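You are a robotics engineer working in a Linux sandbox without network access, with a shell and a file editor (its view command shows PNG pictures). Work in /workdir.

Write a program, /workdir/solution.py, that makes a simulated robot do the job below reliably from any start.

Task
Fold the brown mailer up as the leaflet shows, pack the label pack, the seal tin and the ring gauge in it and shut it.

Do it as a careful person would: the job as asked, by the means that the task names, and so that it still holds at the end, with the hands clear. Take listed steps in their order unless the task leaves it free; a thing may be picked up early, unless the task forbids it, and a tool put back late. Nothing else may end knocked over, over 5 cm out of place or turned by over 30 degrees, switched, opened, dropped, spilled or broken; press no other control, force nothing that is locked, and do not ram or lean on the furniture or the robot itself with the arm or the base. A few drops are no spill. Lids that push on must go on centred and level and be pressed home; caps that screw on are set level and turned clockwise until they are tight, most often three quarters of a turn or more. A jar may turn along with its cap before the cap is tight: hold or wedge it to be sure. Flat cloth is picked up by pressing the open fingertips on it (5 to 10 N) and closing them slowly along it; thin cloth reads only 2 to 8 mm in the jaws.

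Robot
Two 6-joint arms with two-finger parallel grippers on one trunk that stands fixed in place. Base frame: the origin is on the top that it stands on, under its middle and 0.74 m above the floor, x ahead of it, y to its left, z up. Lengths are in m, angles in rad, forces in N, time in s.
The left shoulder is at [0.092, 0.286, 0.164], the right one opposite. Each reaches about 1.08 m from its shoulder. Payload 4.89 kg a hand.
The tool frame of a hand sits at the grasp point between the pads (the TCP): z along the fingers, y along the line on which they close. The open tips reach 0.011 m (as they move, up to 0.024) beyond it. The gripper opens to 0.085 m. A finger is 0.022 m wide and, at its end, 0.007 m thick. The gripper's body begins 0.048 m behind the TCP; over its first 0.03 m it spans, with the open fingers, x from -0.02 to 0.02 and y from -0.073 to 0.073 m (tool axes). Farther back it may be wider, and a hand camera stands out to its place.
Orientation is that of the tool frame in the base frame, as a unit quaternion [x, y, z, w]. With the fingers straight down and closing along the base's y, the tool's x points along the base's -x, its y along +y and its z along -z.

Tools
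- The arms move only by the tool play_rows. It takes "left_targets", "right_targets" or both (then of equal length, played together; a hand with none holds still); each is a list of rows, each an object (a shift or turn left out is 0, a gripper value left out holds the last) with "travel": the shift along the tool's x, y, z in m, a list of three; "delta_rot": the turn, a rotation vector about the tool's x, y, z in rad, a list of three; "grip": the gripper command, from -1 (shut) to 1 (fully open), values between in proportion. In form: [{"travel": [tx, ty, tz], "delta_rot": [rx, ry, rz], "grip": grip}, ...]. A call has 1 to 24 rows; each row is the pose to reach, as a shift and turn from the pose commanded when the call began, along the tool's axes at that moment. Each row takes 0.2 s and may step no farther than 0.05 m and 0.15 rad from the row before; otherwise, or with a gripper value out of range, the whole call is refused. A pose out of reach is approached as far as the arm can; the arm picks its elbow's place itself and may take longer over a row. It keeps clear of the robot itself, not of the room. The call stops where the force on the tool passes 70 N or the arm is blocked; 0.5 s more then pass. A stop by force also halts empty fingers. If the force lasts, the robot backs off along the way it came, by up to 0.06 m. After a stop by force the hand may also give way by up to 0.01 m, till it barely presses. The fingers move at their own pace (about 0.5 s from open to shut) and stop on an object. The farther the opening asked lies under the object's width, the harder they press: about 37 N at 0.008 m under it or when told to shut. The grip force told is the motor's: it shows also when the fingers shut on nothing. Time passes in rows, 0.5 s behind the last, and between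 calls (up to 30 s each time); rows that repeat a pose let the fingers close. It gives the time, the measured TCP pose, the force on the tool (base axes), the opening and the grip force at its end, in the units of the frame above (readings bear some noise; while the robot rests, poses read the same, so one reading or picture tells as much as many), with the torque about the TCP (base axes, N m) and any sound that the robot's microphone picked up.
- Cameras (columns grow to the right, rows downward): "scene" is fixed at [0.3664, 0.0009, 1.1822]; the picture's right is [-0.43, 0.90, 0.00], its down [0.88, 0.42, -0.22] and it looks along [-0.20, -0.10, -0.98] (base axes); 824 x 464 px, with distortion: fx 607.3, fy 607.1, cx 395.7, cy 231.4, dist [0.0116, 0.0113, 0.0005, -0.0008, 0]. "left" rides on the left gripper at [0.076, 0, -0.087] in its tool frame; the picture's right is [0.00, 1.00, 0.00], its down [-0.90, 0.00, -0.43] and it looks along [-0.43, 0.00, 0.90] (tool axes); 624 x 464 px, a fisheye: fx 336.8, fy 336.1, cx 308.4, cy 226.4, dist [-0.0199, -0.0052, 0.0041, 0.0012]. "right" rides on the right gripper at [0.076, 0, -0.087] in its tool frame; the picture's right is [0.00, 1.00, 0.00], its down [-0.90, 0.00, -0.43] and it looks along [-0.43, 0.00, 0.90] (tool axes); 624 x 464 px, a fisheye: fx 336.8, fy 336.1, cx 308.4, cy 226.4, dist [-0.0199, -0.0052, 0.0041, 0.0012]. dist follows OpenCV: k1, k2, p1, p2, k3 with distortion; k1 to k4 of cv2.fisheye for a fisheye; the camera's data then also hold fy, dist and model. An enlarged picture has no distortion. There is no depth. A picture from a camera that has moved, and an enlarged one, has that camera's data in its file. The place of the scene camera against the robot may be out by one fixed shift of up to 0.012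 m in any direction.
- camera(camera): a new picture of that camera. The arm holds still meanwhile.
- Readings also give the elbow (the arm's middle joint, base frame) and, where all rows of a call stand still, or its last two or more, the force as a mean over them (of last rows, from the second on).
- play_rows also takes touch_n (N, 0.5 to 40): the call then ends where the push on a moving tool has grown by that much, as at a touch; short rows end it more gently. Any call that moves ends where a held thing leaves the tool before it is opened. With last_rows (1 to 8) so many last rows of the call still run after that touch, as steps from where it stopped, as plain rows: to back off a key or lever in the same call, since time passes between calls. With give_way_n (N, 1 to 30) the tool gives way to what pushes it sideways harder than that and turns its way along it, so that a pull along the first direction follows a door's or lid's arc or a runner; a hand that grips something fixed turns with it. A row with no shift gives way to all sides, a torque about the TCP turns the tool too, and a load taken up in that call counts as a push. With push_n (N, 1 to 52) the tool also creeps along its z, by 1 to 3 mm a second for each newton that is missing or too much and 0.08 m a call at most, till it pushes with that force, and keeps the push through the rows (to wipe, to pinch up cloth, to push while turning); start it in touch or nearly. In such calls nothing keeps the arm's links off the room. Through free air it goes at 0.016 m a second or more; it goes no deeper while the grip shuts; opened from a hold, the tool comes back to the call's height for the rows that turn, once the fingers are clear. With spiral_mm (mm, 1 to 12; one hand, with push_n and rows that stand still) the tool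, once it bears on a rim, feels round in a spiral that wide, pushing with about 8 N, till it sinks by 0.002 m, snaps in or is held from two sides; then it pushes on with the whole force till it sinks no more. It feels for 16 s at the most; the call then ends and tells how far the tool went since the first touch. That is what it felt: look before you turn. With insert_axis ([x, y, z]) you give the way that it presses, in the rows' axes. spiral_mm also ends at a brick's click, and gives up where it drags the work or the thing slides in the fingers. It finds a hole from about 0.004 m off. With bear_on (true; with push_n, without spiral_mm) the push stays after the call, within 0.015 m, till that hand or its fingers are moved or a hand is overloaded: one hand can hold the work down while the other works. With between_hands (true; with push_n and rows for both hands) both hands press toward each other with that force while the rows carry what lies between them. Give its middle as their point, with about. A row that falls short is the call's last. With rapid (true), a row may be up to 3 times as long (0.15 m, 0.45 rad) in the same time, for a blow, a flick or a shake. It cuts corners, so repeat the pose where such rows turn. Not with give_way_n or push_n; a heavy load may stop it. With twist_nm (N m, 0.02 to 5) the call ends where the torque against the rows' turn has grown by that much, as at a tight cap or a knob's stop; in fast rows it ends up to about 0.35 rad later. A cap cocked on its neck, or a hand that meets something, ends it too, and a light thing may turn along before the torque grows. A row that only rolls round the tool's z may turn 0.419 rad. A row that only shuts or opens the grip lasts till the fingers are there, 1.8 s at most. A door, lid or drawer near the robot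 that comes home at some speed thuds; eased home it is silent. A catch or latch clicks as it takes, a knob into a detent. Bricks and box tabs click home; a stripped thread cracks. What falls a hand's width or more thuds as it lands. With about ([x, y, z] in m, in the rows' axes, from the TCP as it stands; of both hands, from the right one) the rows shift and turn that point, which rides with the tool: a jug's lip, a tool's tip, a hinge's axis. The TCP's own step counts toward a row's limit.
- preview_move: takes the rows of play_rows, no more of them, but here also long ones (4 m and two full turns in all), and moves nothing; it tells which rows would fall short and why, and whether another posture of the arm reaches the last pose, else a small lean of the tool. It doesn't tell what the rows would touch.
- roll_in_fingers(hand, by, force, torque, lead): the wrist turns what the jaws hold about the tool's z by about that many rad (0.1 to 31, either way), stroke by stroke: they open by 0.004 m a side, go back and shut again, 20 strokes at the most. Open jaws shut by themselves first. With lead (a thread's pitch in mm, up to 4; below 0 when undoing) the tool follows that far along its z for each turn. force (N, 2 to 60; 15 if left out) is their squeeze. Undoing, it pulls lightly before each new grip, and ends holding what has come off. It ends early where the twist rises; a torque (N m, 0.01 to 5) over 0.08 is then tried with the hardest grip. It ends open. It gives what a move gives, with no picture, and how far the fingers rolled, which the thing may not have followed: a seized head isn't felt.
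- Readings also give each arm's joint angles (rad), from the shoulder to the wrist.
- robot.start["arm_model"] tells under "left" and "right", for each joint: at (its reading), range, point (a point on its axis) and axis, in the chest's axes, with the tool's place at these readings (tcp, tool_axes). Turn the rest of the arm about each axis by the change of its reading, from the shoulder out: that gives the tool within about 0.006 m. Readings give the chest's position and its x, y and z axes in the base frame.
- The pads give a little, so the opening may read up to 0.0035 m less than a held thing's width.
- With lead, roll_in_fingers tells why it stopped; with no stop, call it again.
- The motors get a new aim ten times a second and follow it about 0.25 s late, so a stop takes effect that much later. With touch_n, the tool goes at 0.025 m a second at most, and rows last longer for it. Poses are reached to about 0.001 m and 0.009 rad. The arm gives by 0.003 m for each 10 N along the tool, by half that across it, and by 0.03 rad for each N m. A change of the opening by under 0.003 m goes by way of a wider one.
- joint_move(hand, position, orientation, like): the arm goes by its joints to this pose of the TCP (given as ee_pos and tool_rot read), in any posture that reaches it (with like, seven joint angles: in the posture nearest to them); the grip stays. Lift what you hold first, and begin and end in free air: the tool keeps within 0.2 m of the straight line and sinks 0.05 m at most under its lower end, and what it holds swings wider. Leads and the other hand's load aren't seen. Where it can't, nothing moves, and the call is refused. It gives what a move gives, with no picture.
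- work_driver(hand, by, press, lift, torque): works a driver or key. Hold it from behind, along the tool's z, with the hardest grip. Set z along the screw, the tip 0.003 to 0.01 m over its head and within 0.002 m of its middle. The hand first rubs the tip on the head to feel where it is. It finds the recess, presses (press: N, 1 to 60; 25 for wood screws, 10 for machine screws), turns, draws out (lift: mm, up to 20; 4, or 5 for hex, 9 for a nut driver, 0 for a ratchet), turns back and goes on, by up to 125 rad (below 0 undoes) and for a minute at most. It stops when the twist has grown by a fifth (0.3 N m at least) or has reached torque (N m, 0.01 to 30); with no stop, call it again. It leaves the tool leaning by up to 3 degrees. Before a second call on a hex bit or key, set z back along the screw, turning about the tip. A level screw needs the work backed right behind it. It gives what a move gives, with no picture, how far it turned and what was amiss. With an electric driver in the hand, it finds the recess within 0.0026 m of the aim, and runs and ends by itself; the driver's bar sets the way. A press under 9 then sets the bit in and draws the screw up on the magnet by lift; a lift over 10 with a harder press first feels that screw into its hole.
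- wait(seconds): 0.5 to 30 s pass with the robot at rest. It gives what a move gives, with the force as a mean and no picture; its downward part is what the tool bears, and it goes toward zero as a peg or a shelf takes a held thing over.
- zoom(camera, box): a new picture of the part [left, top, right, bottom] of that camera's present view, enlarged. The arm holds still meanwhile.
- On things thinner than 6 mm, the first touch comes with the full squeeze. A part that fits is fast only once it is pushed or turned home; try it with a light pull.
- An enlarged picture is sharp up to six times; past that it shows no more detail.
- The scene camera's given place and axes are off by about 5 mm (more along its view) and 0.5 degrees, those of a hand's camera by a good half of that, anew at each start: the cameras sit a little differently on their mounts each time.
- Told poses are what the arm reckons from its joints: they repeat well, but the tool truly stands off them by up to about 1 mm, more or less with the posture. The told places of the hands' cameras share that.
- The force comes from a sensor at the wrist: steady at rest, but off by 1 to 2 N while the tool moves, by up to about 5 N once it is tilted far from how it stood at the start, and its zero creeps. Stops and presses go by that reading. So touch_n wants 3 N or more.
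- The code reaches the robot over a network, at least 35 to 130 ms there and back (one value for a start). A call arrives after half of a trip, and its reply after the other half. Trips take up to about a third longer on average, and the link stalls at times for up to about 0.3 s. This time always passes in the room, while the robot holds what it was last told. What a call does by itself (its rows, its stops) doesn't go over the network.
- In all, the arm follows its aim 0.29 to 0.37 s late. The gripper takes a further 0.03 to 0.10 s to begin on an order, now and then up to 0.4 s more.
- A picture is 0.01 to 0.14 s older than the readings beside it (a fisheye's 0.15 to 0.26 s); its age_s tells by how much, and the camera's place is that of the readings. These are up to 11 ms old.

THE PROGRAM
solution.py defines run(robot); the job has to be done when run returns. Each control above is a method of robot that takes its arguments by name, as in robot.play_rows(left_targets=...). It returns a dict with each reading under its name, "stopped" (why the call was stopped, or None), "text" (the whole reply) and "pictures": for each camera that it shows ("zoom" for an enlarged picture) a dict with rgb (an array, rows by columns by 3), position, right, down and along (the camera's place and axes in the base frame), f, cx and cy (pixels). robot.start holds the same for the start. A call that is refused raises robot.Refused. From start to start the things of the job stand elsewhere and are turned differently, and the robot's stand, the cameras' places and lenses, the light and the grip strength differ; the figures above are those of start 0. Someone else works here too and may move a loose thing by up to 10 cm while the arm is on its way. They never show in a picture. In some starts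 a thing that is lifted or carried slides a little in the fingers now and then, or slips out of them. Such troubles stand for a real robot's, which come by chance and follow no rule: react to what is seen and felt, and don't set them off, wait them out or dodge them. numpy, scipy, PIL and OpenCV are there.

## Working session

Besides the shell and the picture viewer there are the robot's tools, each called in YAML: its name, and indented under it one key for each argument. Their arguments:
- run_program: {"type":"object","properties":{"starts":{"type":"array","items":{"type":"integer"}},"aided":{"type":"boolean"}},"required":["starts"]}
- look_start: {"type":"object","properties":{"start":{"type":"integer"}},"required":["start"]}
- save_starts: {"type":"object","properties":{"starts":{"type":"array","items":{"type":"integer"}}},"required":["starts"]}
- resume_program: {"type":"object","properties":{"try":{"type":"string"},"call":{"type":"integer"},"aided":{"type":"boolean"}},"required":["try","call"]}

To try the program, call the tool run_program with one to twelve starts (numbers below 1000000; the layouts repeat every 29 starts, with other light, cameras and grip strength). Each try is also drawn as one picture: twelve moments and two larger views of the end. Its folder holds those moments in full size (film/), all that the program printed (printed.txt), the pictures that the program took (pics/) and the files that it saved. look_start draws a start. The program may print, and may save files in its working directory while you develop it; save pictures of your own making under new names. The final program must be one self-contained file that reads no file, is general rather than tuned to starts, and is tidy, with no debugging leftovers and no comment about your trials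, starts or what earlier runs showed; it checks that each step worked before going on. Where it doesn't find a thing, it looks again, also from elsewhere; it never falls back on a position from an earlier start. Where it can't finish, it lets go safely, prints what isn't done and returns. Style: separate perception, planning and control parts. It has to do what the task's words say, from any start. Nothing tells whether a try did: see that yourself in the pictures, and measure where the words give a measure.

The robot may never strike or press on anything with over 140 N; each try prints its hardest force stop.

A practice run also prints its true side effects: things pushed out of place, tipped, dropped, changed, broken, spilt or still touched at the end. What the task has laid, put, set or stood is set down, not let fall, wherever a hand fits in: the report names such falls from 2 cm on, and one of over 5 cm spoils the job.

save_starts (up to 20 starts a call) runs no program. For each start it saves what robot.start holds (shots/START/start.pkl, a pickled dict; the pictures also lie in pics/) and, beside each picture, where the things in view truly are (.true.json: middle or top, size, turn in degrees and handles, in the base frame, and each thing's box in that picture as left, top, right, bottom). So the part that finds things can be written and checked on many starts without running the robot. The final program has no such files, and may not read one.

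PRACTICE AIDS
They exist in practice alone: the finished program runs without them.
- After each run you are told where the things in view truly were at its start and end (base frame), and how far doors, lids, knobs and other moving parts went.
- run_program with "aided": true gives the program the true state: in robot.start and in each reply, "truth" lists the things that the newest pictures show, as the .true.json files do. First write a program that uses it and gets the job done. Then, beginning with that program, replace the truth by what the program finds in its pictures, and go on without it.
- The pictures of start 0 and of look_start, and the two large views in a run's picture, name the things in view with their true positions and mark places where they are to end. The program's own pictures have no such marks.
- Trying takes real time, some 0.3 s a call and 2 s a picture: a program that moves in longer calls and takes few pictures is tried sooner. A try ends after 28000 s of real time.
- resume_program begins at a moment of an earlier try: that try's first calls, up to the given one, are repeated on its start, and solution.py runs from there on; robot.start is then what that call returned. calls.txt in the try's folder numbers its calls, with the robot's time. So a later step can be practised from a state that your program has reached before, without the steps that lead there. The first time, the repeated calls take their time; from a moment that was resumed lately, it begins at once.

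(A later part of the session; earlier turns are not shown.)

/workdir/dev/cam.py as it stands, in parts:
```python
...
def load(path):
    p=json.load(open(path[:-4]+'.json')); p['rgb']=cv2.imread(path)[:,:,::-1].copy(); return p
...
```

```bash
cd /workdir; cat src/e_job.py
```

```text
# ======================================================================================
# The job
# ======================================================================================

OVERFOLD = 146  # from here a crease springs back to about a right angle


class Job:
    def __init__(self, robot):
        self.world = World()
        self.arms = Arms(robot, self.world)
        self.eyes = Eyes(robot, self.arms, self.world)
        self.holding = None   # the hand that presses the mailer on the table, its pose and what it presses on
        self.pinching = set()
        self.posts = {}       # for each hand, where it last stood to watch the mailer, and the mailer's place then
        self.place = None
        self.done = []

    # ---- looking ----

    def view(self, hand, *viewpoint):
        self.arms.travel(hand, plan_view(self.world, hand, *viewpoint))
        return self.eyes.shoot(hand)

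    def withdraw(self, hand):
        """Take a hand out of the way, to where its camera sees the mailer from the front and the side."""
        world, arms = self.world, self.arms
        if hand not in self.posts or apart(self.posts[hand][1], world.box)[0] > 40:
            self.posts[hand] = plan_view(world, hand, apply(world.box, (0, 25, 60)), 58 * MIRROR[hand][1], 47, 390, 0), world.box
        if max(apart(arms.aim[hand], self.posts[hand][0])) > 0.05:
            arms.travel(hand, self.posts[hand][0])

    def free_hands(self):
        return [hand for hand in HANDS if hand not in self.pinching and not (self.holding and self.holding[0] == hand)]

    def look(self, *creases):
        """Measure where the mailer is and how far these creases are folded."""
        hands = sorted(self.free_hands(), key=lambda hand: -self.arms.aim[hand][2, 3])
        for hand in hands:
            self.withdraw(hand)
        self.eyes.track([self.eyes.shoot(hand) for hand in hands], creases)

    def survey(self):
        """Find the table's edge, the mailer and the things, and learn how the cameras sit."""
        world, eyes = self.world, self.eyes
        for hand in HANDS:
            self.arms.settle(hand)
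        views = [self.view(hand, (190, 330, 0) * MIRROR[hand], 15 * MIRROR[hand][1], 68, 500, 0) for hand in HANDS]
        eyes.find_table_edge(views)
        eyes.find_mailer(views)
        middle, close = apply(world.box, (0, 50, 0)), []
        for hand in HANDS:
            for heading, height, distance, roll in ((20, 62, 440, 0), (45, 68, 430, 130)):
                close.append(self.view(hand, middle, heading * MIRROR[hand][1], height, distance, roll * MIRROR[hand][1]))
            self.withdraw(hand)
            close.append(eyes.shoot(hand))
        eyes.calibrate(close)
        eyes.find_things(views + close, list(SIZES))
        for name in SIZES:
            if name not in world.things:
                self.search(name)

    def search(self, name, near=None):
        """Look for a thing: where it was last, then all over the table."""
        world = self.world
        world.things.pop(name, None)
        spots = [(x, y * sign, 0) for x, y in ((170, 520), (60, 200), (260, 250)) for sign in (1, -1)]
        for spot in ([] if near is None else [near * (1, 1, 0)]) + spots:
            hand = 'left' if spot[1] > 0 else 'right'
            self.withdraw(OTHER[hand])
            try:
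                view = self.view(hand, np.array(spot, float), -20 * MIRROR[hand][1], 62, 340, 0)
            except Failed:
                continue
            self.eyes.find_things([view], [name])
            if name in world.things:
                return
        raise Failed(f'the {name} is nowhere to be seen')

    # ---- skills ----

    def press_on(self, hand, at, newtons):
        arms = self.arms
        arms.travel(hand, shifted(at, 14 * UP), 0)
        unloaded = arms.force(hand)
        arms.move(hand, [shifted(at, 3 * UP)], 40)
        arms.move(hand, [shifted(at, -4 * UP)], 10, stay=2)
        arms.push(hand, -UP, newtons, unloaded)

    def hold(self, hand, at, part, newtons=28):
        """Press the mailer on the table with the shut fingertips."""
        self.press_on(hand, at, newtons)
        self.holding = hand, at, part

    def let_go(self):
        if self.holding:
            (hand, at, _), self.holding = self.holding, None
            self.arms.move(hand, [shifted(at, 2 * UP), shifted(at, 16 * UP)], 50)

    def holds(self, hand, part):
        """Whether this hand holds this part already; any other hold is given up."""
        if self.holding and self.holding[::2] != (hand, part):
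            other = self.holding[0]
            self.let_go()
            if other != hand:
                self.withdraw(other)
        return bool(self.holding)

    def hold_side(self, hand, scenes, with_other=False):
        if not self.holds(hand, 'side'):
            sign = self.world.sign(hand)
            self.hold(hand, plan_hold(hand, (182 * sign, 8), (10 * sign, -20), scenes, with_other), 'side')

    def hold_rim(self, hand):
        if not self.holds(hand, 'rim'):
            closing = [self.world.imagine(angles={'lid': lid, 'tuck flap': 60}) for lid in (25, 52)]
            self.hold(hand, plan_rim_hold(hand, [self.world] + closing), 'rim', 26)

    def pinch(self, hand, at, opening=36):
        arms = self.arms
        arms.travel(hand, shifted(at, -52 * at[:3, 2]), opening)
        self.pinching.add(hand)
        arms.move(hand, [at], 80)
        arms.grip(hand, 0)
        self.check_pinch(hand)

    def check_pinch(self, hand):
        if not 1.2 < self.world.opening[hand] < 6:
            raise Failed(f'the {hand} hand does not have the card')

    def unpinch(self, hand):
        self.pinching.discard(hand)
        self.arms.grip(hand, 30)
        self.arms.nudge(hand, -52 * self.arms.aim[hand][:3, 2], 120)

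    def back_off(self):
        """After a mishap: open pinches and draw low hands back; a hand that holds the mailer down stays."""
        arms = self.arms
        for hand in self.free_hands() + list(self.pinching):
            with contextlib.suppress(Failed):
                if hand in self.pinching:
                    self.unpinch(hand)
                elif arms.aim[hand][2, 3] < 200:
                    arms.move(hand, [shifted(arms.aim[hand], 15 * UP - 30 * arms.aim[hand][:3, 2])], 50)

    def feel_table(self, hand, at):
        """How far off the arm's height is at a pose just over the table; 0 if the table ends before it."""
        arms = self.arms
        arms.move(hand, [shifted(at, 2 * UP)], 40, stay=1)
        unloaded, sag = arms.force(hand), arms.aim[hand][2, 3] - arms.pose(hand)[2, 3]
        arms.move(hand, [shifted(at, -UP * (TIP_CLEAR + 1.2))], 4, stay=2)
        if arms.press(hand, -UP, 2.0, unloaded, 1.5) is None:
            return 0.0
        return sag + arms.pose(hand)[2, 3] + TIP_CLEAR - at[2, 3]

    def lift_edge(self, hand, poses, folds, inward, overhangs):
        """Take a flat flap up by its edge. On the table the fingertip has only 2 mm of the edge and soon slips,
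        so it just starts the crease, and then takes the edge again where that now stands off the table."""
        arms = self.arms
        before = shifted(poses[0], -9 * inward)
        arms.travel(hand, shifted(before, 14 * UP), 0)
        unloaded = arms.force(hand)
        low = UP * (-9 if overhangs else self.feel_table(hand, before)); self.log('table', low[2])
        arms.move(hand, [shifted(before, low + 0.3 * UP), shifted(poses[0], low + inward)], 14, stay=2)
        bite = 1 + arms.push(hand, inward, 12 if overhangs else 15, unloaded); self.log('edge', round(bite, 1))
        if not overhangs:
            start = [shifted(at, low + inward * bite) for at, fold in zip(poses, folds) if 0 < fold < 32]
            arms.move(hand, start, 60); self.log('start')
            arms.move(hand, [shifted(before, UP * (start[-1][2, 3] - before[2, 3])), shifted(before, 6 * UP)], 70); self.log('drop')
            low += 1.5 * UP
            arms.move(hand, [shifted(before, low), shifted(poses[0], low + bite * inward)], 25)
            bite += arms.push(hand, inward, 12, unloaded); self.log('edge', round(bite, 1))
        arms.move(hand, [shifted(at, inward * bite * np.interp(fold, (25, 60), (1, 0))
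                                 + UP * np.interp(fold, (0, 15, 30, 60), (low[2], min(low[2], -3), -5, 0)))
                         for at, fold in zip(poses[1:], folds[1:])], 50); self.log('lifted')

    def stroke(self, hand, approach, push, retreat, stay, newtons=0):
        """Push a flap through the keys, and on downwards till it resists with some force;
        keep it there for a while, so that the crease sets, and let it spring back."""
        arms = self.arms
        poses = plan_stroke(self.world, hand, [approach._replace(touching=())] + push + retreat)[1]
        arms.travel(hand, poses[0], 0)
        arms.move(hand, poses[1:1 + len(push)], 55, stay=2)
        if newtons:
            unloaded = arms.force(hand) - 2.5 * UP
            arms.nudge(hand, -6 * UP, 10, stay=2)
            for _ in range(2):
                arms.press(hand, -UP, newtons, unloaded, 5)
                arms.wait(stay / 2)
        else:
            arms.wait(stay)
        self.log('over')
        arms.move(hand, poses[1 + len(push):], 70)

    def overfold(self, hand, crease, spot, top, stay):
        world, start, rest = self.world, self.world.angles[crease], rest_angle(top)

        def key(angle, gap=0.0):
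            return push_key(world, crease, angle, spot, gap)
        self.stroke(hand, key(start, 14), [key(a) for a in np.linspace(start, top, int((top - start) / 12) + 2)],
                    [key(a) for a in np.linspace(top, rest, 5)[1:]] + [key(rest - 5, 12)], stay)
        world.angles[crease] = rest

    # ---- folding ----

    def start_front(self, worker, top=135):
        world, arms, holder, crease = self.world, self.arms, OTHER[worker], 'front wall'
        sign = world.sign(worker)
        if not self.holds(holder, 'floor'):
            self.hold(holder, plan_hold(holder, (0, 25), (-15 * sign, 25), world.sweep(crease, (0, top))), 'floor')
        self.look()
        if np.linalg.norm(apply(np.linalg.inv(world.box) @ self.holding[1], (0, 0, 24)) - (0, 25, 0)) > 20:
            self.let_go()
            raise Failed('the mailer has been moved')
        spot, folds = (30 * sign, -106), (0, 8, 18, 28, 38, 48, 60)
        lift = lift_keys(world, crease, (spot[0], -123), (0, -1), folds)
        push = [push_key(world, crease, a, spot) for a in np.linspace(72, top, 6)]
        back = [push_key(world, crease, a, spot, gap) for a, gap in ((110, 0), (90, 0), (72, 0), (62, 12))]
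        poses = plan_stroke(world, worker, lift + push + back)[1]
        overhangs = min(apply(world.box, (spot[0] + x, -123, 0))[0] for x in (-13, 13)) > world.table_edge + 8
        self.lift_edge(worker, poses[:len(lift)], folds, world.along((0, 1, 0)), overhangs)
        arms.move(worker, poses[len(lift):], 55)
        world.angles[crease] = rest_angle(top, held=False)
        self.let_go()

    def start_back(self, worker, goal, tilt=66):
        """Slide the mailer to a place and start the back crease: one hand keeps the back wall flat
        while the other tips the floor up."""
        world, arms, holder = self.world, self.arms, OTHER[worker]
        front, rest, sign = world.angles['front wall'], rest_angle(tilt), world.sign(worker)
        scenes = [world.imagine(goal @ folded('back wall', -a), {'back wall': a, 'front wall': front - 0.3 * a})
                  for a in np.linspace(0, tilt, 7)]
        first, *poses = plan_pinch(worker, 'front wall', [world] + scenes, (60, 45), False)
        self.let_go()
        self.pinch(worker, first)
        arms.move(worker, [shifted(poses[0], 0.5 * UP)], 70)
        self.check_pinch(worker)
        world.box = goal; self.log('slid')
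        self.hold(holder, plan_hold(holder, (-55 * sign, 104), (-20 * sign, 10), [world.passing(worker, poses)], True), 'back')
        arms.move(worker, poses[1:], 60)
        arms.wait(4); self.log('tipped')
        arms.move(worker, poses[-2:2:-1], 60)
        self.let_go()
        arms.nudge(holder, world.along((-130 * sign, 0, 100)), 120)
        arms.move(worker, poses[2::-1], 60); self.log('down')
        world.angles['back wall'] = rest - 3
        beside = world.passing(worker, [poses[0], shifted(poses[0], -48 * poses[0][:3, 2])])
        self.hold_side(holder, beside.sweep('back wall', (rest, 90, 120, OVERFOLD)), True)
        self.unpinch(worker)

    def overfold_back(self, worker):
        world, crease = self.world, 'back wall'
        start, sign = world.angles[crease], world.sign(worker)
        self.hold_side(OTHER[worker], world.sweep(crease, (start, 90, 120, OVERFOLD)))

        def at_edge(angle, gap=0.0, overlap=16):
            return edge_key(world, crease, angle, (99 * sign, 223), gap, overlap)

        def on_face(angle, x, y, gap=0.0):
            return push_key(world, crease, angle, (x * sign, y), gap)
        self.stroke(worker, at_edge(start, 18, 32),
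                    [at_edge(a, 0, overlap) for a, overlap in zip(np.linspace(start, 92, 6), (26, 20, 16, 16, 16, 16))]
                    + [on_face(104, 85, 195), on_face(116, 60, 145), on_face(127, 40, 112), on_face(137, 40, 113)],
                    [on_face(135, 40, 110), on_face(115, 50, 125), on_face(100, 60, 150), on_face(84, 70, 180, 14)],
                    10, 10)
        world.angles[crease] = rest_angle(OVERFOLD)

    def overfold_front(self, worker):
        world, crease = self.world, 'front wall'
        start, spot = world.angles[crease], (20 * world.sign(worker), -110)
        self.hold_side(OTHER[worker], world.sweep(crease, (start, OVERFOLD)))
        self.stroke(worker, push_key(world, crease, start - 4, spot, 12),
                    [push_key(world, crease, a, spot) for a in np.linspace(start, 137, 8)],
                    [push_key(world, crease, a, spot, gap)
                     for a, gap in ((135, 0), (118, 0), (100, 0), (82, 0), (78, 12))], 10, 10)
        world.angles[crease] = rest_angle(OVERFOLD)

    def slide(self, hand):
        """Slide the mailer by its front wall to the place of work."""
        world = self.world
        self.holds(hand, None)
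        poses = plan_pinch(hand, 'front wall', [world, world.imagine(self.place)], (30, 45))
        self.pinch(hand, poses[0])
        self.arms.move(hand, [shifted(poses[1], 0.5 * UP)], 70, stay=1)
        world.box = self.place
        self.unpinch(hand)

    def fold_ear(self, worker, end):
        world = self.world
        self.hold_side(OTHER[worker], [world])
        self.overfold(worker, f'{world.side(worker)} {end} ear',
                      (130 * world.sign(worker), 69 if end == 'back' else -69), 154, 6)

    def start_side(self, hand, tilt=56):
        """Start the crease of the far side wall by tipping the box sideways on it."""
        world, arms = self.world, self.arms
        self.holds(hand, None)
        crease, tilts = f'{world.side(OTHER[hand])} outer wall', np.linspace(0, tilt, 6)
        upright = world.imagine(self.place, {'front wall': 89})
        first, *poses = plan_pinch(hand, 'front wall', [world] + [upright.tipped(crease, a) for a in tilts],
                                   (-45, -30, 30, 45))
        poses = [shifted(at, UP * a / 18) for at, a in zip(poses, tilts)]
        self.pinch(hand, first)
        arms.move(hand, poses, 60)
        world.box = self.place
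        arms.wait(4); self.log('tipped')
        arms.move(hand, poses[-2::-1], 60)
        world.angles.update({'front wall': 86, crease: rest_angle(tilt) - 4})
        self.unpinch(hand)

    def roll_side(self, worker):
        """Roll a side wall over its ears till the tabs click, while the other hand keeps the back wall upright."""
        world, arms, holder = self.world, self.arms, OTHER[worker]
        upright = world.imagine(angles={'back wall': 91})
        keys = roll_keys(upright, world.side(worker))
        poses = plan_stroke(upright, worker, keys, with_other=False)[1]
        held, found = plan_pinch(holder, 'tuck flap', [upright.passing(worker, poses), world], (0, 20, 40))
        self.pinch(holder, found, 76)
        arms.move(holder, [between(found, held, 0.5), held], 40, stay=1)
        world.angles.update(upright.angles); self.log('upright')
        arms.travel(worker, poses[0], keys[0].opening)
        clicks, stops = arms.clicks, [(at, key.opening) for at, key in zip(poses, keys)]
        arms.move(worker, stops[1:-4], 45); self.log('rolling')
        arms.move(worker, stops[-4:], 40, stay=1); self.log('rolled')
        self.pinching.add(worker)
        arms.grip(worker, 0); self.log('pinch', world.opening[worker])
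        if world.opening[worker] > 14:
            raise Failed('the side wall sticks')
        arms.nudge(worker, -3 * UP, 8, stay=2)
        world.angles.update(keys[-1].angles)
        self.unpinch(worker)
        if arms.clicks < clicks + 2:
            rotation = arms.aim[worker][:3, :3]
            top = tip_places(rotation[None], apply(world.box, (90 * world.sign(worker), -10, 71)), UP)[0]
            self.press_on(worker, pose(rotation, top), 18); self.log('top')
            arms.nudge(worker, 25 * UP)
        self.unpinch(holder)

    def fold_wing(self, worker):
        world, holder = self.world, OTHER[worker]
        self.pinch(holder, plan_pinch(holder, 'tuck flap', [world], (30, 45))[0], 60)
        self.overfold(worker, f'{world.side(worker)} lid wing', (126 * world.sign(worker), 186), 152, 8)
        self.unpinch(holder)

    def fold_tuck(self, hand):
        """Crease the tuck flap only so far that it will still press on the front wall and keep the lid shut."""
        world, arms = self.world, self.arms
        self.hold_rim(OTHER[hand])
        folds = np.linspace(world.angles['tuck flap'], 104, 9)
        poses = plan_pinch(hand, 'tuck flap', world.sweep('tuck flap', folds), (0, 20, 40))
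        self.pinch(hand, poses[0], 50)
        arms.move(hand, poses[1:], 60)
        arms.wait(8); self.log('tucked')
        arms.move(hand, [at for at, fold in zip(poses, folds) if fold > 60][::-1], 60)
        world.angles['tuck flap'] = 60
        self.unpinch(hand)

    def shut(self, hand):
        world, arms = self.world, self.arms
        self.hold_rim(OTHER[hand])
        keys = shut_keys(world, -15 * world.sign(hand))
        poses = plan_stroke(world, hand, keys)[1]
        arms.travel(hand, shifted(poses[0], -35 * poses[0][:3, 2]), MAX_OPENING)
        stops = [(at, key.opening) for at, key in zip(poses, keys)]
        arms.move(hand, stops[:11], 35, stay=1); self.log('swung')
        arms.move(hand, stops[11:14], 30); self.log('entered')
        arms.move(hand, stops[14:], 30, stay=1); self.log('home')
        arms.wait(15)
        world.angles.update({'lid': 90, 'tuck flap': 90})
        arms.nudge(hand, 40 * UP, 40)
        self.let_go()

    # ---- carrying ----

    def choose_carry(self, name, targets):
        """The best hand and grasp; the other arm is swung aside if it has to be."""
        world = self.world
        for hand in HANDS:
            self.withdraw(hand)
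        options = [(plan_carry(world, hand, name, targets), None) for hand in HANDS]
        if min(carry.cost for carry, _ in options) > 8:
            options += [(plan_carry(world.passing(OTHER[hand], [at]), hand, name, targets), at)
                        for hand in HANDS for at in swung_aside(OTHER[hand])]
        carry, aside = min(options, key=lambda option: option[0].cost + 2 * (option[1] is not None))
        if np.isinf(carry.cost):
            raise Failed(f'no hand can carry the {name}')
        if aside is not None:
            self.arms.travel(OTHER[carry.hand], aside)
        return carry

    def approach(self, name, targets):
        """Bring a hand over a thing, and make sure from there that it still lies where it did."""
        world, arms = self.world, self.arms
        carry = self.choose_carry(name, targets)
        for _ in range(4):
            lay = world.things[name]
            arms.travel(carry.hand, shifted(carry.pick, 45 * UP), pick_opening(world, name))
            if not self.eyes.locate(self.eyes.shoot(carry.hand), name):
                self.search(name, lay[:3, 3])
                carry = self.choose_carry(name, targets)
            elif apart(lay, world.things[name])[0] < 10 and apart(lay, world.things[name])[1] < 0.15:
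                return carry._replace(pick=world.things[name] @ np.linalg.inv(lay) @ carry.pick)
            else:
                carry = plan_carry(world, carry.hand, name, targets)
                if carry.cost > 12:
                    carry = self.choose_carry(name, targets)
        raise Failed(f'the {name} does not stay where it is seen')

    def set_down(self, hand, name, at):
        world, arms = self.world, self.arms
        arms.travel(hand, above(at, 55))
        arms.move(hand, [above(at, 25), shifted(at, 9 * UP)], 50, stay=2)
        unloaded = arms.force(hand)
        arms.move(hand, [shifted(at, UP)], 12, stay=2)
        self.log('felt', arms.press(hand, -UP, 2.5, unloaded, 20))
        del world.loads[hand]
        arms.grip(hand, SIZES[name][1] + 12)
        arms.move(hand, [shifted(at, 15 * UP), above(at, 55)], 70)

    def carry(self, name, targets):
        """Take a thing to one of the targets, and see where it has come to lie."""
        world, arms = self.world, self.arms
        if name not in world.things:
            self.search(name)
        _, hand, pick, place, grasp = self.approach(name, targets)
        arms.move(hand, [shifted(pick, 45 * UP), pick], 60, stay=1)
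        arms.grip(hand, 0); self.log('grip', hand, world.opening[hand])
        if abs(world.opening[hand] - SIZES[name][1]) > 4:
            arms.grip(hand, pick_opening(world, name))
            raise Failed(f'the fingers missed the {name}')
        rise, spheres = 60 if world.is_packed(name) else 30, thing_spheres(name)
        world.loads[hand] = np.column_stack([apply(np.linalg.inv(grasp), spheres[:, :3]), spheres[:, 3]])
        del world.things[name]
        try:
            arms.move(hand, [above(pick, rise)], 80)
            self.set_down(hand, name, place)
        except Slipped as trouble:
            print(trouble)
            del world.loads[hand]
            return self.search(name, arms.pose(hand)[:3, 3])
        except Failed:
            if hand in world.loads:
                self.set_down(hand, name, pick)
            raise
        world.things[name] = place @ np.linalg.inv(grasp)
        if not self.eyes.locate(self.eyes.shoot(hand), name):
            self.search(name, place[:3, 3])

    # ---- the whole ----

    def achieve(self, what, is_done, step, hands, creases=()):
        """Try a step, with each of the hands in turn, till a look shows that it has worked."""
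        for hand in (hands * 4)[:4]:
            if is_done():
                break
            try:
                step(hand)
            except Failed as trouble:
                print(f'{what}: {trouble}')
                self.back_off()
            self.look(*creases)
        if not is_done():
            raise Failed(f'{what} did not work')

    def fold(self, crease, least, step, hands, also=()):
        self.achieve(f'folding the {crease}', lambda: self.world.angles[crease] > least, step, hands, (crease, *also))

    def clear_way(self, places):
        for name in in_the_way(self.world, places):
            self.achieve(f'moving the {name} aside',
                         lambda: name in self.world.things and name not in in_the_way(self.world, places),
                         lambda _: self.carry(name, free_spots(self.world, name, places)), HANDS)

    def centre(self, hands):
        self.achieve('sliding the mailer', lambda: apart(self.world.box, self.place)[0] < 20
                     and apart(self.world.box, self.place)[1] < 0.08, self.slide, hands)

    def raise_walls(self):
        world = self.world
        first, self.place = plan_places(world); print('  places', first[:2, 3], self.place[:2, 3])
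        self.clear_way([world.box, first, self.place])
        hands = HANDS if world.box[1, 3] < 0 else HANDS[::-1]
        self.fold('front wall', 45, self.start_front, hands)
        hands = HANDS if first[1, 3] < 0 else HANDS[::-1]
        self.fold('back wall', 14, lambda hand: self.start_back(hand, first), hands, ['front wall'])
        hands = (OTHER[self.holding[0]], self.holding[0]) if self.holding else hands
        self.fold('back wall', 74, self.overfold_back, hands)
        self.fold('front wall', 76, self.overfold_front, hands)
        self.centre(hands)
        for hand in hands:
            for end in ('back', 'front'):
                self.fold(f'{world.side(hand)} {end} ear', 80, lambda _: self.fold_ear(hand, end), (hand,),
                          [f'{end} wall'])
        self.let_go()
        self.look('front wall', 'back wall')
        for hand in hands:
            outer, top, inner = family(f'{world.side(hand)} outer wall')
            self.fold(outer, 14, self.start_side, (OTHER[hand],), ['front wall', 'back wall'])
            self.achieve(f'locking the {outer}', lambda: world.angles[outer] > 85
                         and world.angles[top] + world.angles[inner] > 165, self.roll_side, (hand,),
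                         [outer, top, inner, 'back wall', 'lid'])

    def pack(self, name, layer):
        """The things go into one pile in the middle, where neither the wings nor the tuck flap come."""
        world = self.world

        def is_done():
            return world.is_packed(name) and all(abs(
                apply(np.linalg.inv(world.box), world.things[name][:3, 3])[:2] - (0, 3)) < (16, 8 + 8 * bool(layer)))

        def step(_):
            self.carry(name, world.box @ pose([turn(UP, 90), turn(UP, 270)], (0, 3, CARD + layer * THING_HEIGHT)))
        self.achieve(f'packing the {name}', is_done, step, HANDS)

    def close(self):
        world = self.world
        for hand in HANDS:
            self.fold(f'{world.side(hand)} lid wing', 83, self.fold_wing, (hand,), ['lid'])
        self.fold('tuck flap', 48, self.fold_tuck, HANDS[::-1], ['lid'])
        self.fold('lid', 85, self.shut, (OTHER[self.holding[0]],) if self.holding else HANDS, ['tuck flap'])
```

```bash
cd /workdir; for f in dev/B dev/F dev/R dev/fake.py dev/layouts.py dev/cam.py dev/m.py; do echo "--- $f"; cat $f; done; ls runs | tail -5; ls runs/037*; ls shots/6 shots/6/*; nproc; free -g; df -h /workdir
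```

```text
--- dev/B
#!/bin/bash
cd /workdir; cat src/a_model.py src/c_plan.py src/d_control.py src/e_skills.py src/y_dev.py "$@" > solution.py; python3 -m py_compile solution.py
--- dev/F
#!/bin/bash
cd /workdir; python3 dev/fake.py "$@" 2>&1 | grep -v -E '^\s+(File|~|\^|raise|g\[|return|job\.|self\.|poses|cost|at =|try)|^Traceback|^    [a-z].*\(|F \[0,0,0\] \[0,0,0\]'
--- dev/R
#!/bin/bash
# R try stepname tail : build with the saved state of that step
cd /workdir; dev/B $3; f=$(find runs/$1* -name "state_$2.pkl" | head -1)
python3 -c "
import pickle,base64;d=open('$f','rb').read();print('call',pickle.loads(d)['call']);open('solution.py','a').write('STATE = %r\n'%base64.b64encode(d).decode())"
--- dev/fake.py
"""kinematic stand-in for the robot, to try the planning offline"""
import pickle, json, time, sys
def load_solution():
    g={}; exec(compile(open('/workdir/solution.py').read(),'solution.py','exec'),g); return g
class Fake:
    class Refused(Exception): pass
    def __init__(s,g,start,box=None):
        import numpy as np
        s.g=g; s.np=np; d=pickle.load(open(f'/workdir/shots/{start}/start.pkl','rb')); T={}
        for c in('scene','left','right'):
            for t in json.load(open(f'/workdir/shots/{start}/pics/000_{c}.true.json'))['things']: T[t['name']]=t
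        T={k:v for k,v in T.items() if not k.startswith('brown mailer ')}
        if box: T['brown mailer'].update(centre=[box[0]/1000,box[1]/1000,.002],yaw=box[2])
        d['truth']=list(T.values()); s.start=d; s.state={k:v for k,v in d.items() if k!='pictures'}; s.state['text']=''; s.state['stopped']=None
        s.cmd={h:g['pose'](g['Rotation'].from_quat(d[h+'_tool_rot']).as_matrix(),1000*np.array(d[h+'_ee_pos'])) for h in g['HANDS']}
        s.trace=[]
        g['Arms'].press=lambda *a,**k:0.0
    def put(s,h,T):
        g=s.g; s.cmd[h]=T; q,room=g['joints_for'](h,T)
        if room[0]<0: print('   FAKE: out of range',h,q)
        s.state.update({h+'_ee_pos':(T[:3,3]/1000).tolist(),h+'_tool_rot':g['Rotation'].from_matrix(T[:3,:3]).as_quat().tolist(),h+'_joint angles':s.np.insert(q[0],2,0).tolist()})
    def play_rows(s,**k):
        g=s.g; np=s.np
        for h in g['HANDS']:
            rows=k.get(h+'_targets')
            if rows:
                C=s.cmd[h]; prev=C
                for r in rows:
                    T=C@g['pose'](g['Rotation'].from_rotvec(r['delta_rot']).as_matrix(),1000*np.array(r['travel']))
                    d,a=g['apart'](prev,T); assert d<50 and a<0.15,(d,a); prev=T
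                s.put(h,T); w=(rows[-1]['grip']+1)/2*0.085; was=s.state[h+'_grip_width']; s.state[h+'_grip_width']=0.052 if w==0 and (was==0.052 or was>0.08 and T[2,3]<45) else w; s.state['time']+=0.2*len(rows)+0.7
        return dict(s.state)
    def joint_move(s,hand,position,orientation,like=None):
        s.put(hand,s.g['pose'](s.g['Rotation'].from_quat(orientation).as_matrix(),1000*s.np.array(position))); return dict(s.state)
    def wait(s,seconds): s.state['time']+=seconds; return dict(s.state)
    def zoom(s,**k): return dict(s.state)
    def camera(s,**k): return dict(s.state,pictures=s.start['pictures'])
if __name__=='__main__':
    g=load_solution(); t=time.time()
    box=[float(v) for v in sys.argv[2].split(',')] if len(sys.argv)>2 else None
    g['FAKE']=g['WHY']=True
    g['run'](Fake(g,int(sys.argv[1]),box)); print('cpu',round(time.time()-t,1))
--- dev/layouts.py
import json, numpy as np
EDGE={0:350,1:405,2:405,3:350,4:396,5:410,6:400,7:410,8:392,9:410,10:370,11:405,12:392,13:405,14:700,15:348,16:462,17:400,18:392,19:400,20:250,21:400,22:365,23:444,24:352,25:400,26:444,27:374,28:405}
def truth(s):
    T={}
    import glob
    for k in [s]+[q for q in (45,74,103) if q%29==s]:
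        for c in('scene','left','right'):
            for t in json.load(open(f'/workdir/shots/{k}/pics/000_{c}.true.json'))['things']: T.setdefault(t['name'],t)
    return T
--- dev/cam.py
import numpy as np, cv2, json
def load(path):
    p=json.load(open(path[:-4]+'.json')); p['rgb']=cv2.imread(path)[:,:,::-1].copy(); return p
def project(p,P):
    P=np.asarray(P,float); d=P-np.asarray(p['position'])
    x=d@np.asarray(p['right']); y=d@np.asarray(p['down']); z=d@np.asarray(p['along'])
    f=p['f']; fy=p.get('fy',f); k=p.get('dist'); m=p.get('model')
    if m=='fisheye':
        r=np.hypot(x,y); th=np.arctan2(r,z); t2=th*th
        td=th*(1+k[0]*t2+k[1]*t2**2+k[2]*t2**3+k[3]*t2**4); s=td/np.maximum(r,1e-9)
        u,v=x*s,y*s
    else:
        u,v=x/z,y/z
        if k is not None:
            r2=u*u+v*v; g=1+k[0]*r2+k[1]*r2*r2+k[4]*r2**3
            u,v=u*g+2*k[2]*u*v+k[3]*(r2+2*u*u), v*g+k[2]*(r2+2*v*v)+2*k[3]*u*v
    return np.stack([f*u+p['cx'],fy*v+p['cy']],-1)
def rect(p,c,yaw,xr,yr,res,z=0.003):
    xs=np.arange(xr[0],xr[1],res); ys=np.arange(yr[1],yr[0],-res)
    X,Y=np.meshgrid(xs,ys); a=np.radians(yaw)
    P=np.stack([c[0]+np.cos(a)*X-np.sin(a)*Y,c[1]+np.sin(a)*X+np.cos(a)*Y,X*0+z],-1)
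    uv=project(p,P).astype(np.float32)
    return cv2.remap(p['rgb'],uv[...,0],uv[...,1],cv2.INTER_CUBIC)
--- dev/m.py
#!/usr/bin/env python3
"""montage: m.py out cols width files..."""
import sys, cv2, numpy as np, os
out,cols,w=sys.argv[1],int(sys.argv[2]),int(sys.argv[3])
ims=[]
for f in sys.argv[4:]:
    im=cv2.imread(f); h=int(im.shape[0]*w/im.shape[1])
    im=cv2.resize(im,(w,h),interpolation=cv2.INTER_AREA if w<im.shape[1] else cv2.INTER_CUBIC)
    cv2.putText(im,os.path.basename(f)[:-4],(4,16),0,0.5,(0,0,0),3);cv2.putText(im,os.path.basename(f)[:-4],(4,16),0,0.5,(0,255,255),1)
    ims.append(im)
rows=[]
for i in range(0,len(ims),cols):
    r=ims[i:i+cols]; H=max(x.shape[0] for x in r)
    r=[np.pad(x,((0,H-x.shape[0]),(0,0),(0,0))) for x in r]
    while len(r)<cols: r.append(r[0]*0)
    rows.append(np.hstack(r))
cv2.imwrite(out,np.vstack(rows))
033_start6
034_start6
035_start6
036_start6
037_start6
calls.txt
film
film.png
pics
printed.txt
solution.py
state_pack1.pkl
state_shut.pkl
state_tuck.pkl
state_wing1.pkl
state_wing2.pkl
shots/6/start.pkl

shots/6:
pics
start.pkl

shots/6/pics:
000_left.json
000_left.png
000_left.true.json
000_right.json
000_right.png
000_right.true.json
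000_scene.json
000_scene.png
000_scene.true.json
2
               total        used        free      shared  buff/cache   available
Mem:               3           0           3           0           0           3
Swap:              0           0           0
Filesystem      Size  Used Avail Use% Mounted on
/dev/vda        252G  1.8G   80G   3% /
```

```bash
cd /workdir; python3 -c "
import json
d=json.load(open('shots/6/pics/000_scene.true.json'))
print(d.keys())
for t in d['things']: print(t)
"; cat shots/6/pics/000_left.json; tail -30 runs/037_start6/printed.txt; ls runs/037_start6/pics
```

```text
dict_keys(['time_s', 'things'])
{'name': 'brown mailer', 'centre': [0.318, -0.011, 0.002], 'size': [0.186, 0.113, 0.003], 'yaw': 90.0, 'tilt': 0, 'foot_top_z': [0.0, 0.003], 'box': [327, 285, 432, 332]}
{'name': 'label pack', 'centre': [0.184, -0.286, 0.008], 'size': [0.085, 0.052, 0.016], 'yaw': 92.0, 'tilt': 0, 'foot_top_z': [0.0, 0.016], 'box': [192, 321, 252, 355]}
{'name': 'brown mailer inside', 'top': [0.314, -0.011, 0.003], 'size': [0.142, 0.086], 'yaw': 90.0}
{'name': 'seal tin', 'centre': [0.226, 0.336, 0.008], 'size': [0.052, 0.052, 0.016], 'yaw': 178.0, 'tilt': 0, 'foot_top_z': [0.0, 0.016], 'box': [426, 241, 448, 255]}
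{'name': 'ring gauge', 'centre': [0.229, 0.253, 0.008], 'size': [0.053, 0.053, 0.016], 'yaw': -176.0, 'tilt': 0, 'foot_top_z': [0.0, 0.016], 'box': [407, 251, 431, 265]}
{'name': 'brown mailer left front ear', 'centre': [0.406, -0.127, 0.002], 'handles': [[0.402, -0.146, 0.002]], 'moves': 'turns', 'axis': [-1.0, 0.01, 0.0], 'pivot': [0.408, -0.102, 0.002], 'now': -0.0, 'shut_open': [90.0, 0.0], 'box': [359, 331, 405, 351]}
{'name': 'brown mailer front wall', 'centre': [0.408, -0.012, 0.002], 'moves': 'turns', 'axis': [-0.01, -1.0, 0.0], 'pivot': [0.375, -0.011, 0.002], 'now': -0.0, 'shut_open': [90.0, 0.0], 'box': [375, 298, 460, 342]}
{'name': 'brown mailer left wall top', 'centre': [0.317, -0.175, 0.002], 'moves': 'turns', 'axis': [-1.0, 0.01, 0.0], 'pivot': [0.317, -0.171, 0.002], 'now': 0.0, 'shut_open': [90.0, 0.0], 'box': [301, 328, 348, 347]}
{'name': 'brown mailer left outer wall', 'centre': [0.317, -0.138, 0.002], 'moves': 'turns', 'axis': [-1.0, 0.01, 0.0], 'pivot': [0.318, -0.104, 0.002], 'now': -0.0, 'shut_open': [90.0, 0.0], 'box': [301, 315, 374, 347]}
{'name': 'brown mailer left inner wall', 'centre': [0.317, -0.211, 0.002], 'handles': [[0.317, -0.236, 0.002]], 'moves': 'turns', 'axis': [-1.0, 0.01, 0.0], 'pivot': [0.317, -0.178, 0.002], 'now': 0.0, 'shut_open': [90.0, 0.0], 'box': [274, 330, 346, 363]}
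{'name': 'brown mailer right front ear', 'centre': [0.408, 0.103, 0.002], 'handles': [[0.404, 0.123, 0.002]], 'moves': 'turns', 'axis': [1.0, -0.01, 0.0], 'pivot': [0.41, 0.078, 0.002], 'now': -0.0, 'shut_open': [90.0, 0.0], 'box': [432, 290, 466, 306]}
{'name': 'brown mailer right inner wall', 'centre': [0.32, 0.189, 0.002], 'handles': [[0.32, 0.214, 0.002]], 'moves': 'turns', 'axis': [1.0, -0.01, 0.0], 'pivot': [0.319, 0.156, 0.002], 'now': 0.0, 'shut_open': [90.0, 0.0], 'box': [409, 267, 465, 287]}
{'name': 'brown mailer left back ear', 'centre': [0.229, -0.126, 0.002], 'handles': [[0.233, -0.145, 0.002]], 'moves': 'turns', 'axis': [-1.0, 0.01, 0.0], 'pivot': [0.227, -0.1, 0.002], 'now': 0.0, 'shut_open': [90.0, 0.0], 'box': [290, 306, 327, 325]}
{'name': 'brown mailer right wall top', 'centre': [0.319, 0.153, 0.002], 'moves': 'turns', 'axis': [1.0, -0.01, 0.0], 'pivot': [0.319, 0.149, 0.002], 'now': 0.0, 'shut_open': [90.0, 0.0], 'box': [407, 275, 450, 287]}
{'name': 'brown mailer right outer wall', 'centre': [0.319, 0.116, 0.002], 'moves': 'turns', 'axis': [1.0, -0.01, 0.0], 'pivot': [0.319, 0.082, 0.002], 'now': -0.0, 'shut_open': [90.0, 0.0], 'box': [387, 275, 450, 298]}
{'name': 'brown mailer back wall', 'centre': [0.228, -0.01, 0.002], 'moves': 'turns', 'axis': [0.01, 1.0, 0.0], 'pivot': [0.262, -0.011, 0.002], 'now': -0.0, 'shut_open': [90.0, 0.0], 'box': [302, 278, 385, 315]}
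{"position": [0.5098, 0.3181, 0.357], "right": [-0.002, 1.0, -0.0018], "down": [0.9023, 0.0026, 0.431], "along": [0.431, -0.0008, -0.9023], "f": 336.8, "cx": 308.4, "cy": 226.4, "fy": 336.1, "dist": [-0.0199, -0.0052, 0.0041, 0.0012], "model": "fisheye", "age_s": 0.207}==  tuck 190
30 499s pinch 2.9 F [0,4,25] [0,1,0] 
32 512s tucked F [0,2,25] [-5,-4,2] lid=2 tf=103
37 517s rest F [-2,2,25] [-2,-2,-1] bw=89 tf=74
==  shut 205
41 532s step 2.3 74 F [-1,1,25] [0,2,1] 
42 533s step 2.3 74 F [-1,1,25] [0,2,0] 
43 534s step 12 74 F [0,1,25] [0,3,1] lid=9 tf=65
44 536s step 24 74 F [-1,1,25] [-1,4,3] bw=91 lid=18 tf=61
45 538s step 36 74 F [-2,1,25] [1,4,3] lid=30 box [ 0 -2  2] 1 0
46 539s step 50 74 F [-2,1,25] [0,3,3] lid=44 box [ 0 -2  2] 1 0
47 540s step 50 74 F [-2,0,25] [-1,1,2] lid=47 tf=77 box [ 0 -3  2] 2 0
48 542s step 50 78 F [-2,0,25] [-1,0,2] tf=82 box [ 0 -3  2] 2 0
49 543s step 50 94 F [-3,1,25] [1,-1,2] tf=98 box [ 0 -3  2] 2 0
50 545s step 50 108 F [-2,1,25] [-1,-1,2] lid=44 tf=112 box [ 0 -3  2] 2 0
  # 51 play_rows stopped in row 2 (right hand): the held thing left the tool; the commanded pose is now the measured one
53 548s step 50 124 F [-3,0,28] [-2,-1,3] tf=125 box [ 0 -2  2] 2 0
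55 550s step 57 123 F [-1,2,28] [-3,-1,4] lid=51 box [ 0 -2  2] 2 0
56 551s step 64 118 F [-3,1,28] [-2,1,3] lid=58 tf=122 box [ 0 -2  2] 2 0
57 553s step 68 114 F [-2,1,28] [-2,0,3] lid=63 box [ 0 -2  2] 2 0
59 554s step 69 101 F [-2,2,28] [-1,3,1] tf=105 box [ 0 -3  2] 2 0
60 555s step 72 98 F [-2,1,28] [0,3,2] lid=67 box [ 0 -3  2] 2 0
61 557s step 80 93 F [-2,1,28] [-2,2,3] lid=76 tf=101 box [ 0 -4  2] 2 0
62 558s step 87 90 F [-2,1,28] [0,0,3] lid=84 tf=96 box [ 0 -4  2] 2 0
63 559s step 93 90 F [-2,1,28] [-1,0,3] lid=91 tf=89 box [ 0 -4  2] 2 0
64 575s held F [-1,1,28] [0,1,2]  box [ 0 -3  2] 2 0
65 577s off F [0,1,28] [-1,1,0]  box [ 0 -3  2] 2 0
67 599s later F [0,0,0] [0,2,0]  box [ 0 -3  2] 2 0
68 629s later F [0,0,0] [0,2,0]  box [ 0 -3  2] 2 0
69 629s end F [0,0,0] [0,2,0]  box [ 0 -3  2] 2 0
250_scene.json
250_scene.png
251_zoom.json
251_zoom.png
272_zoom.json
272_zoom.png
276_zoom.json
276_zoom.png
289_zoom.json
289_zoom.png
```

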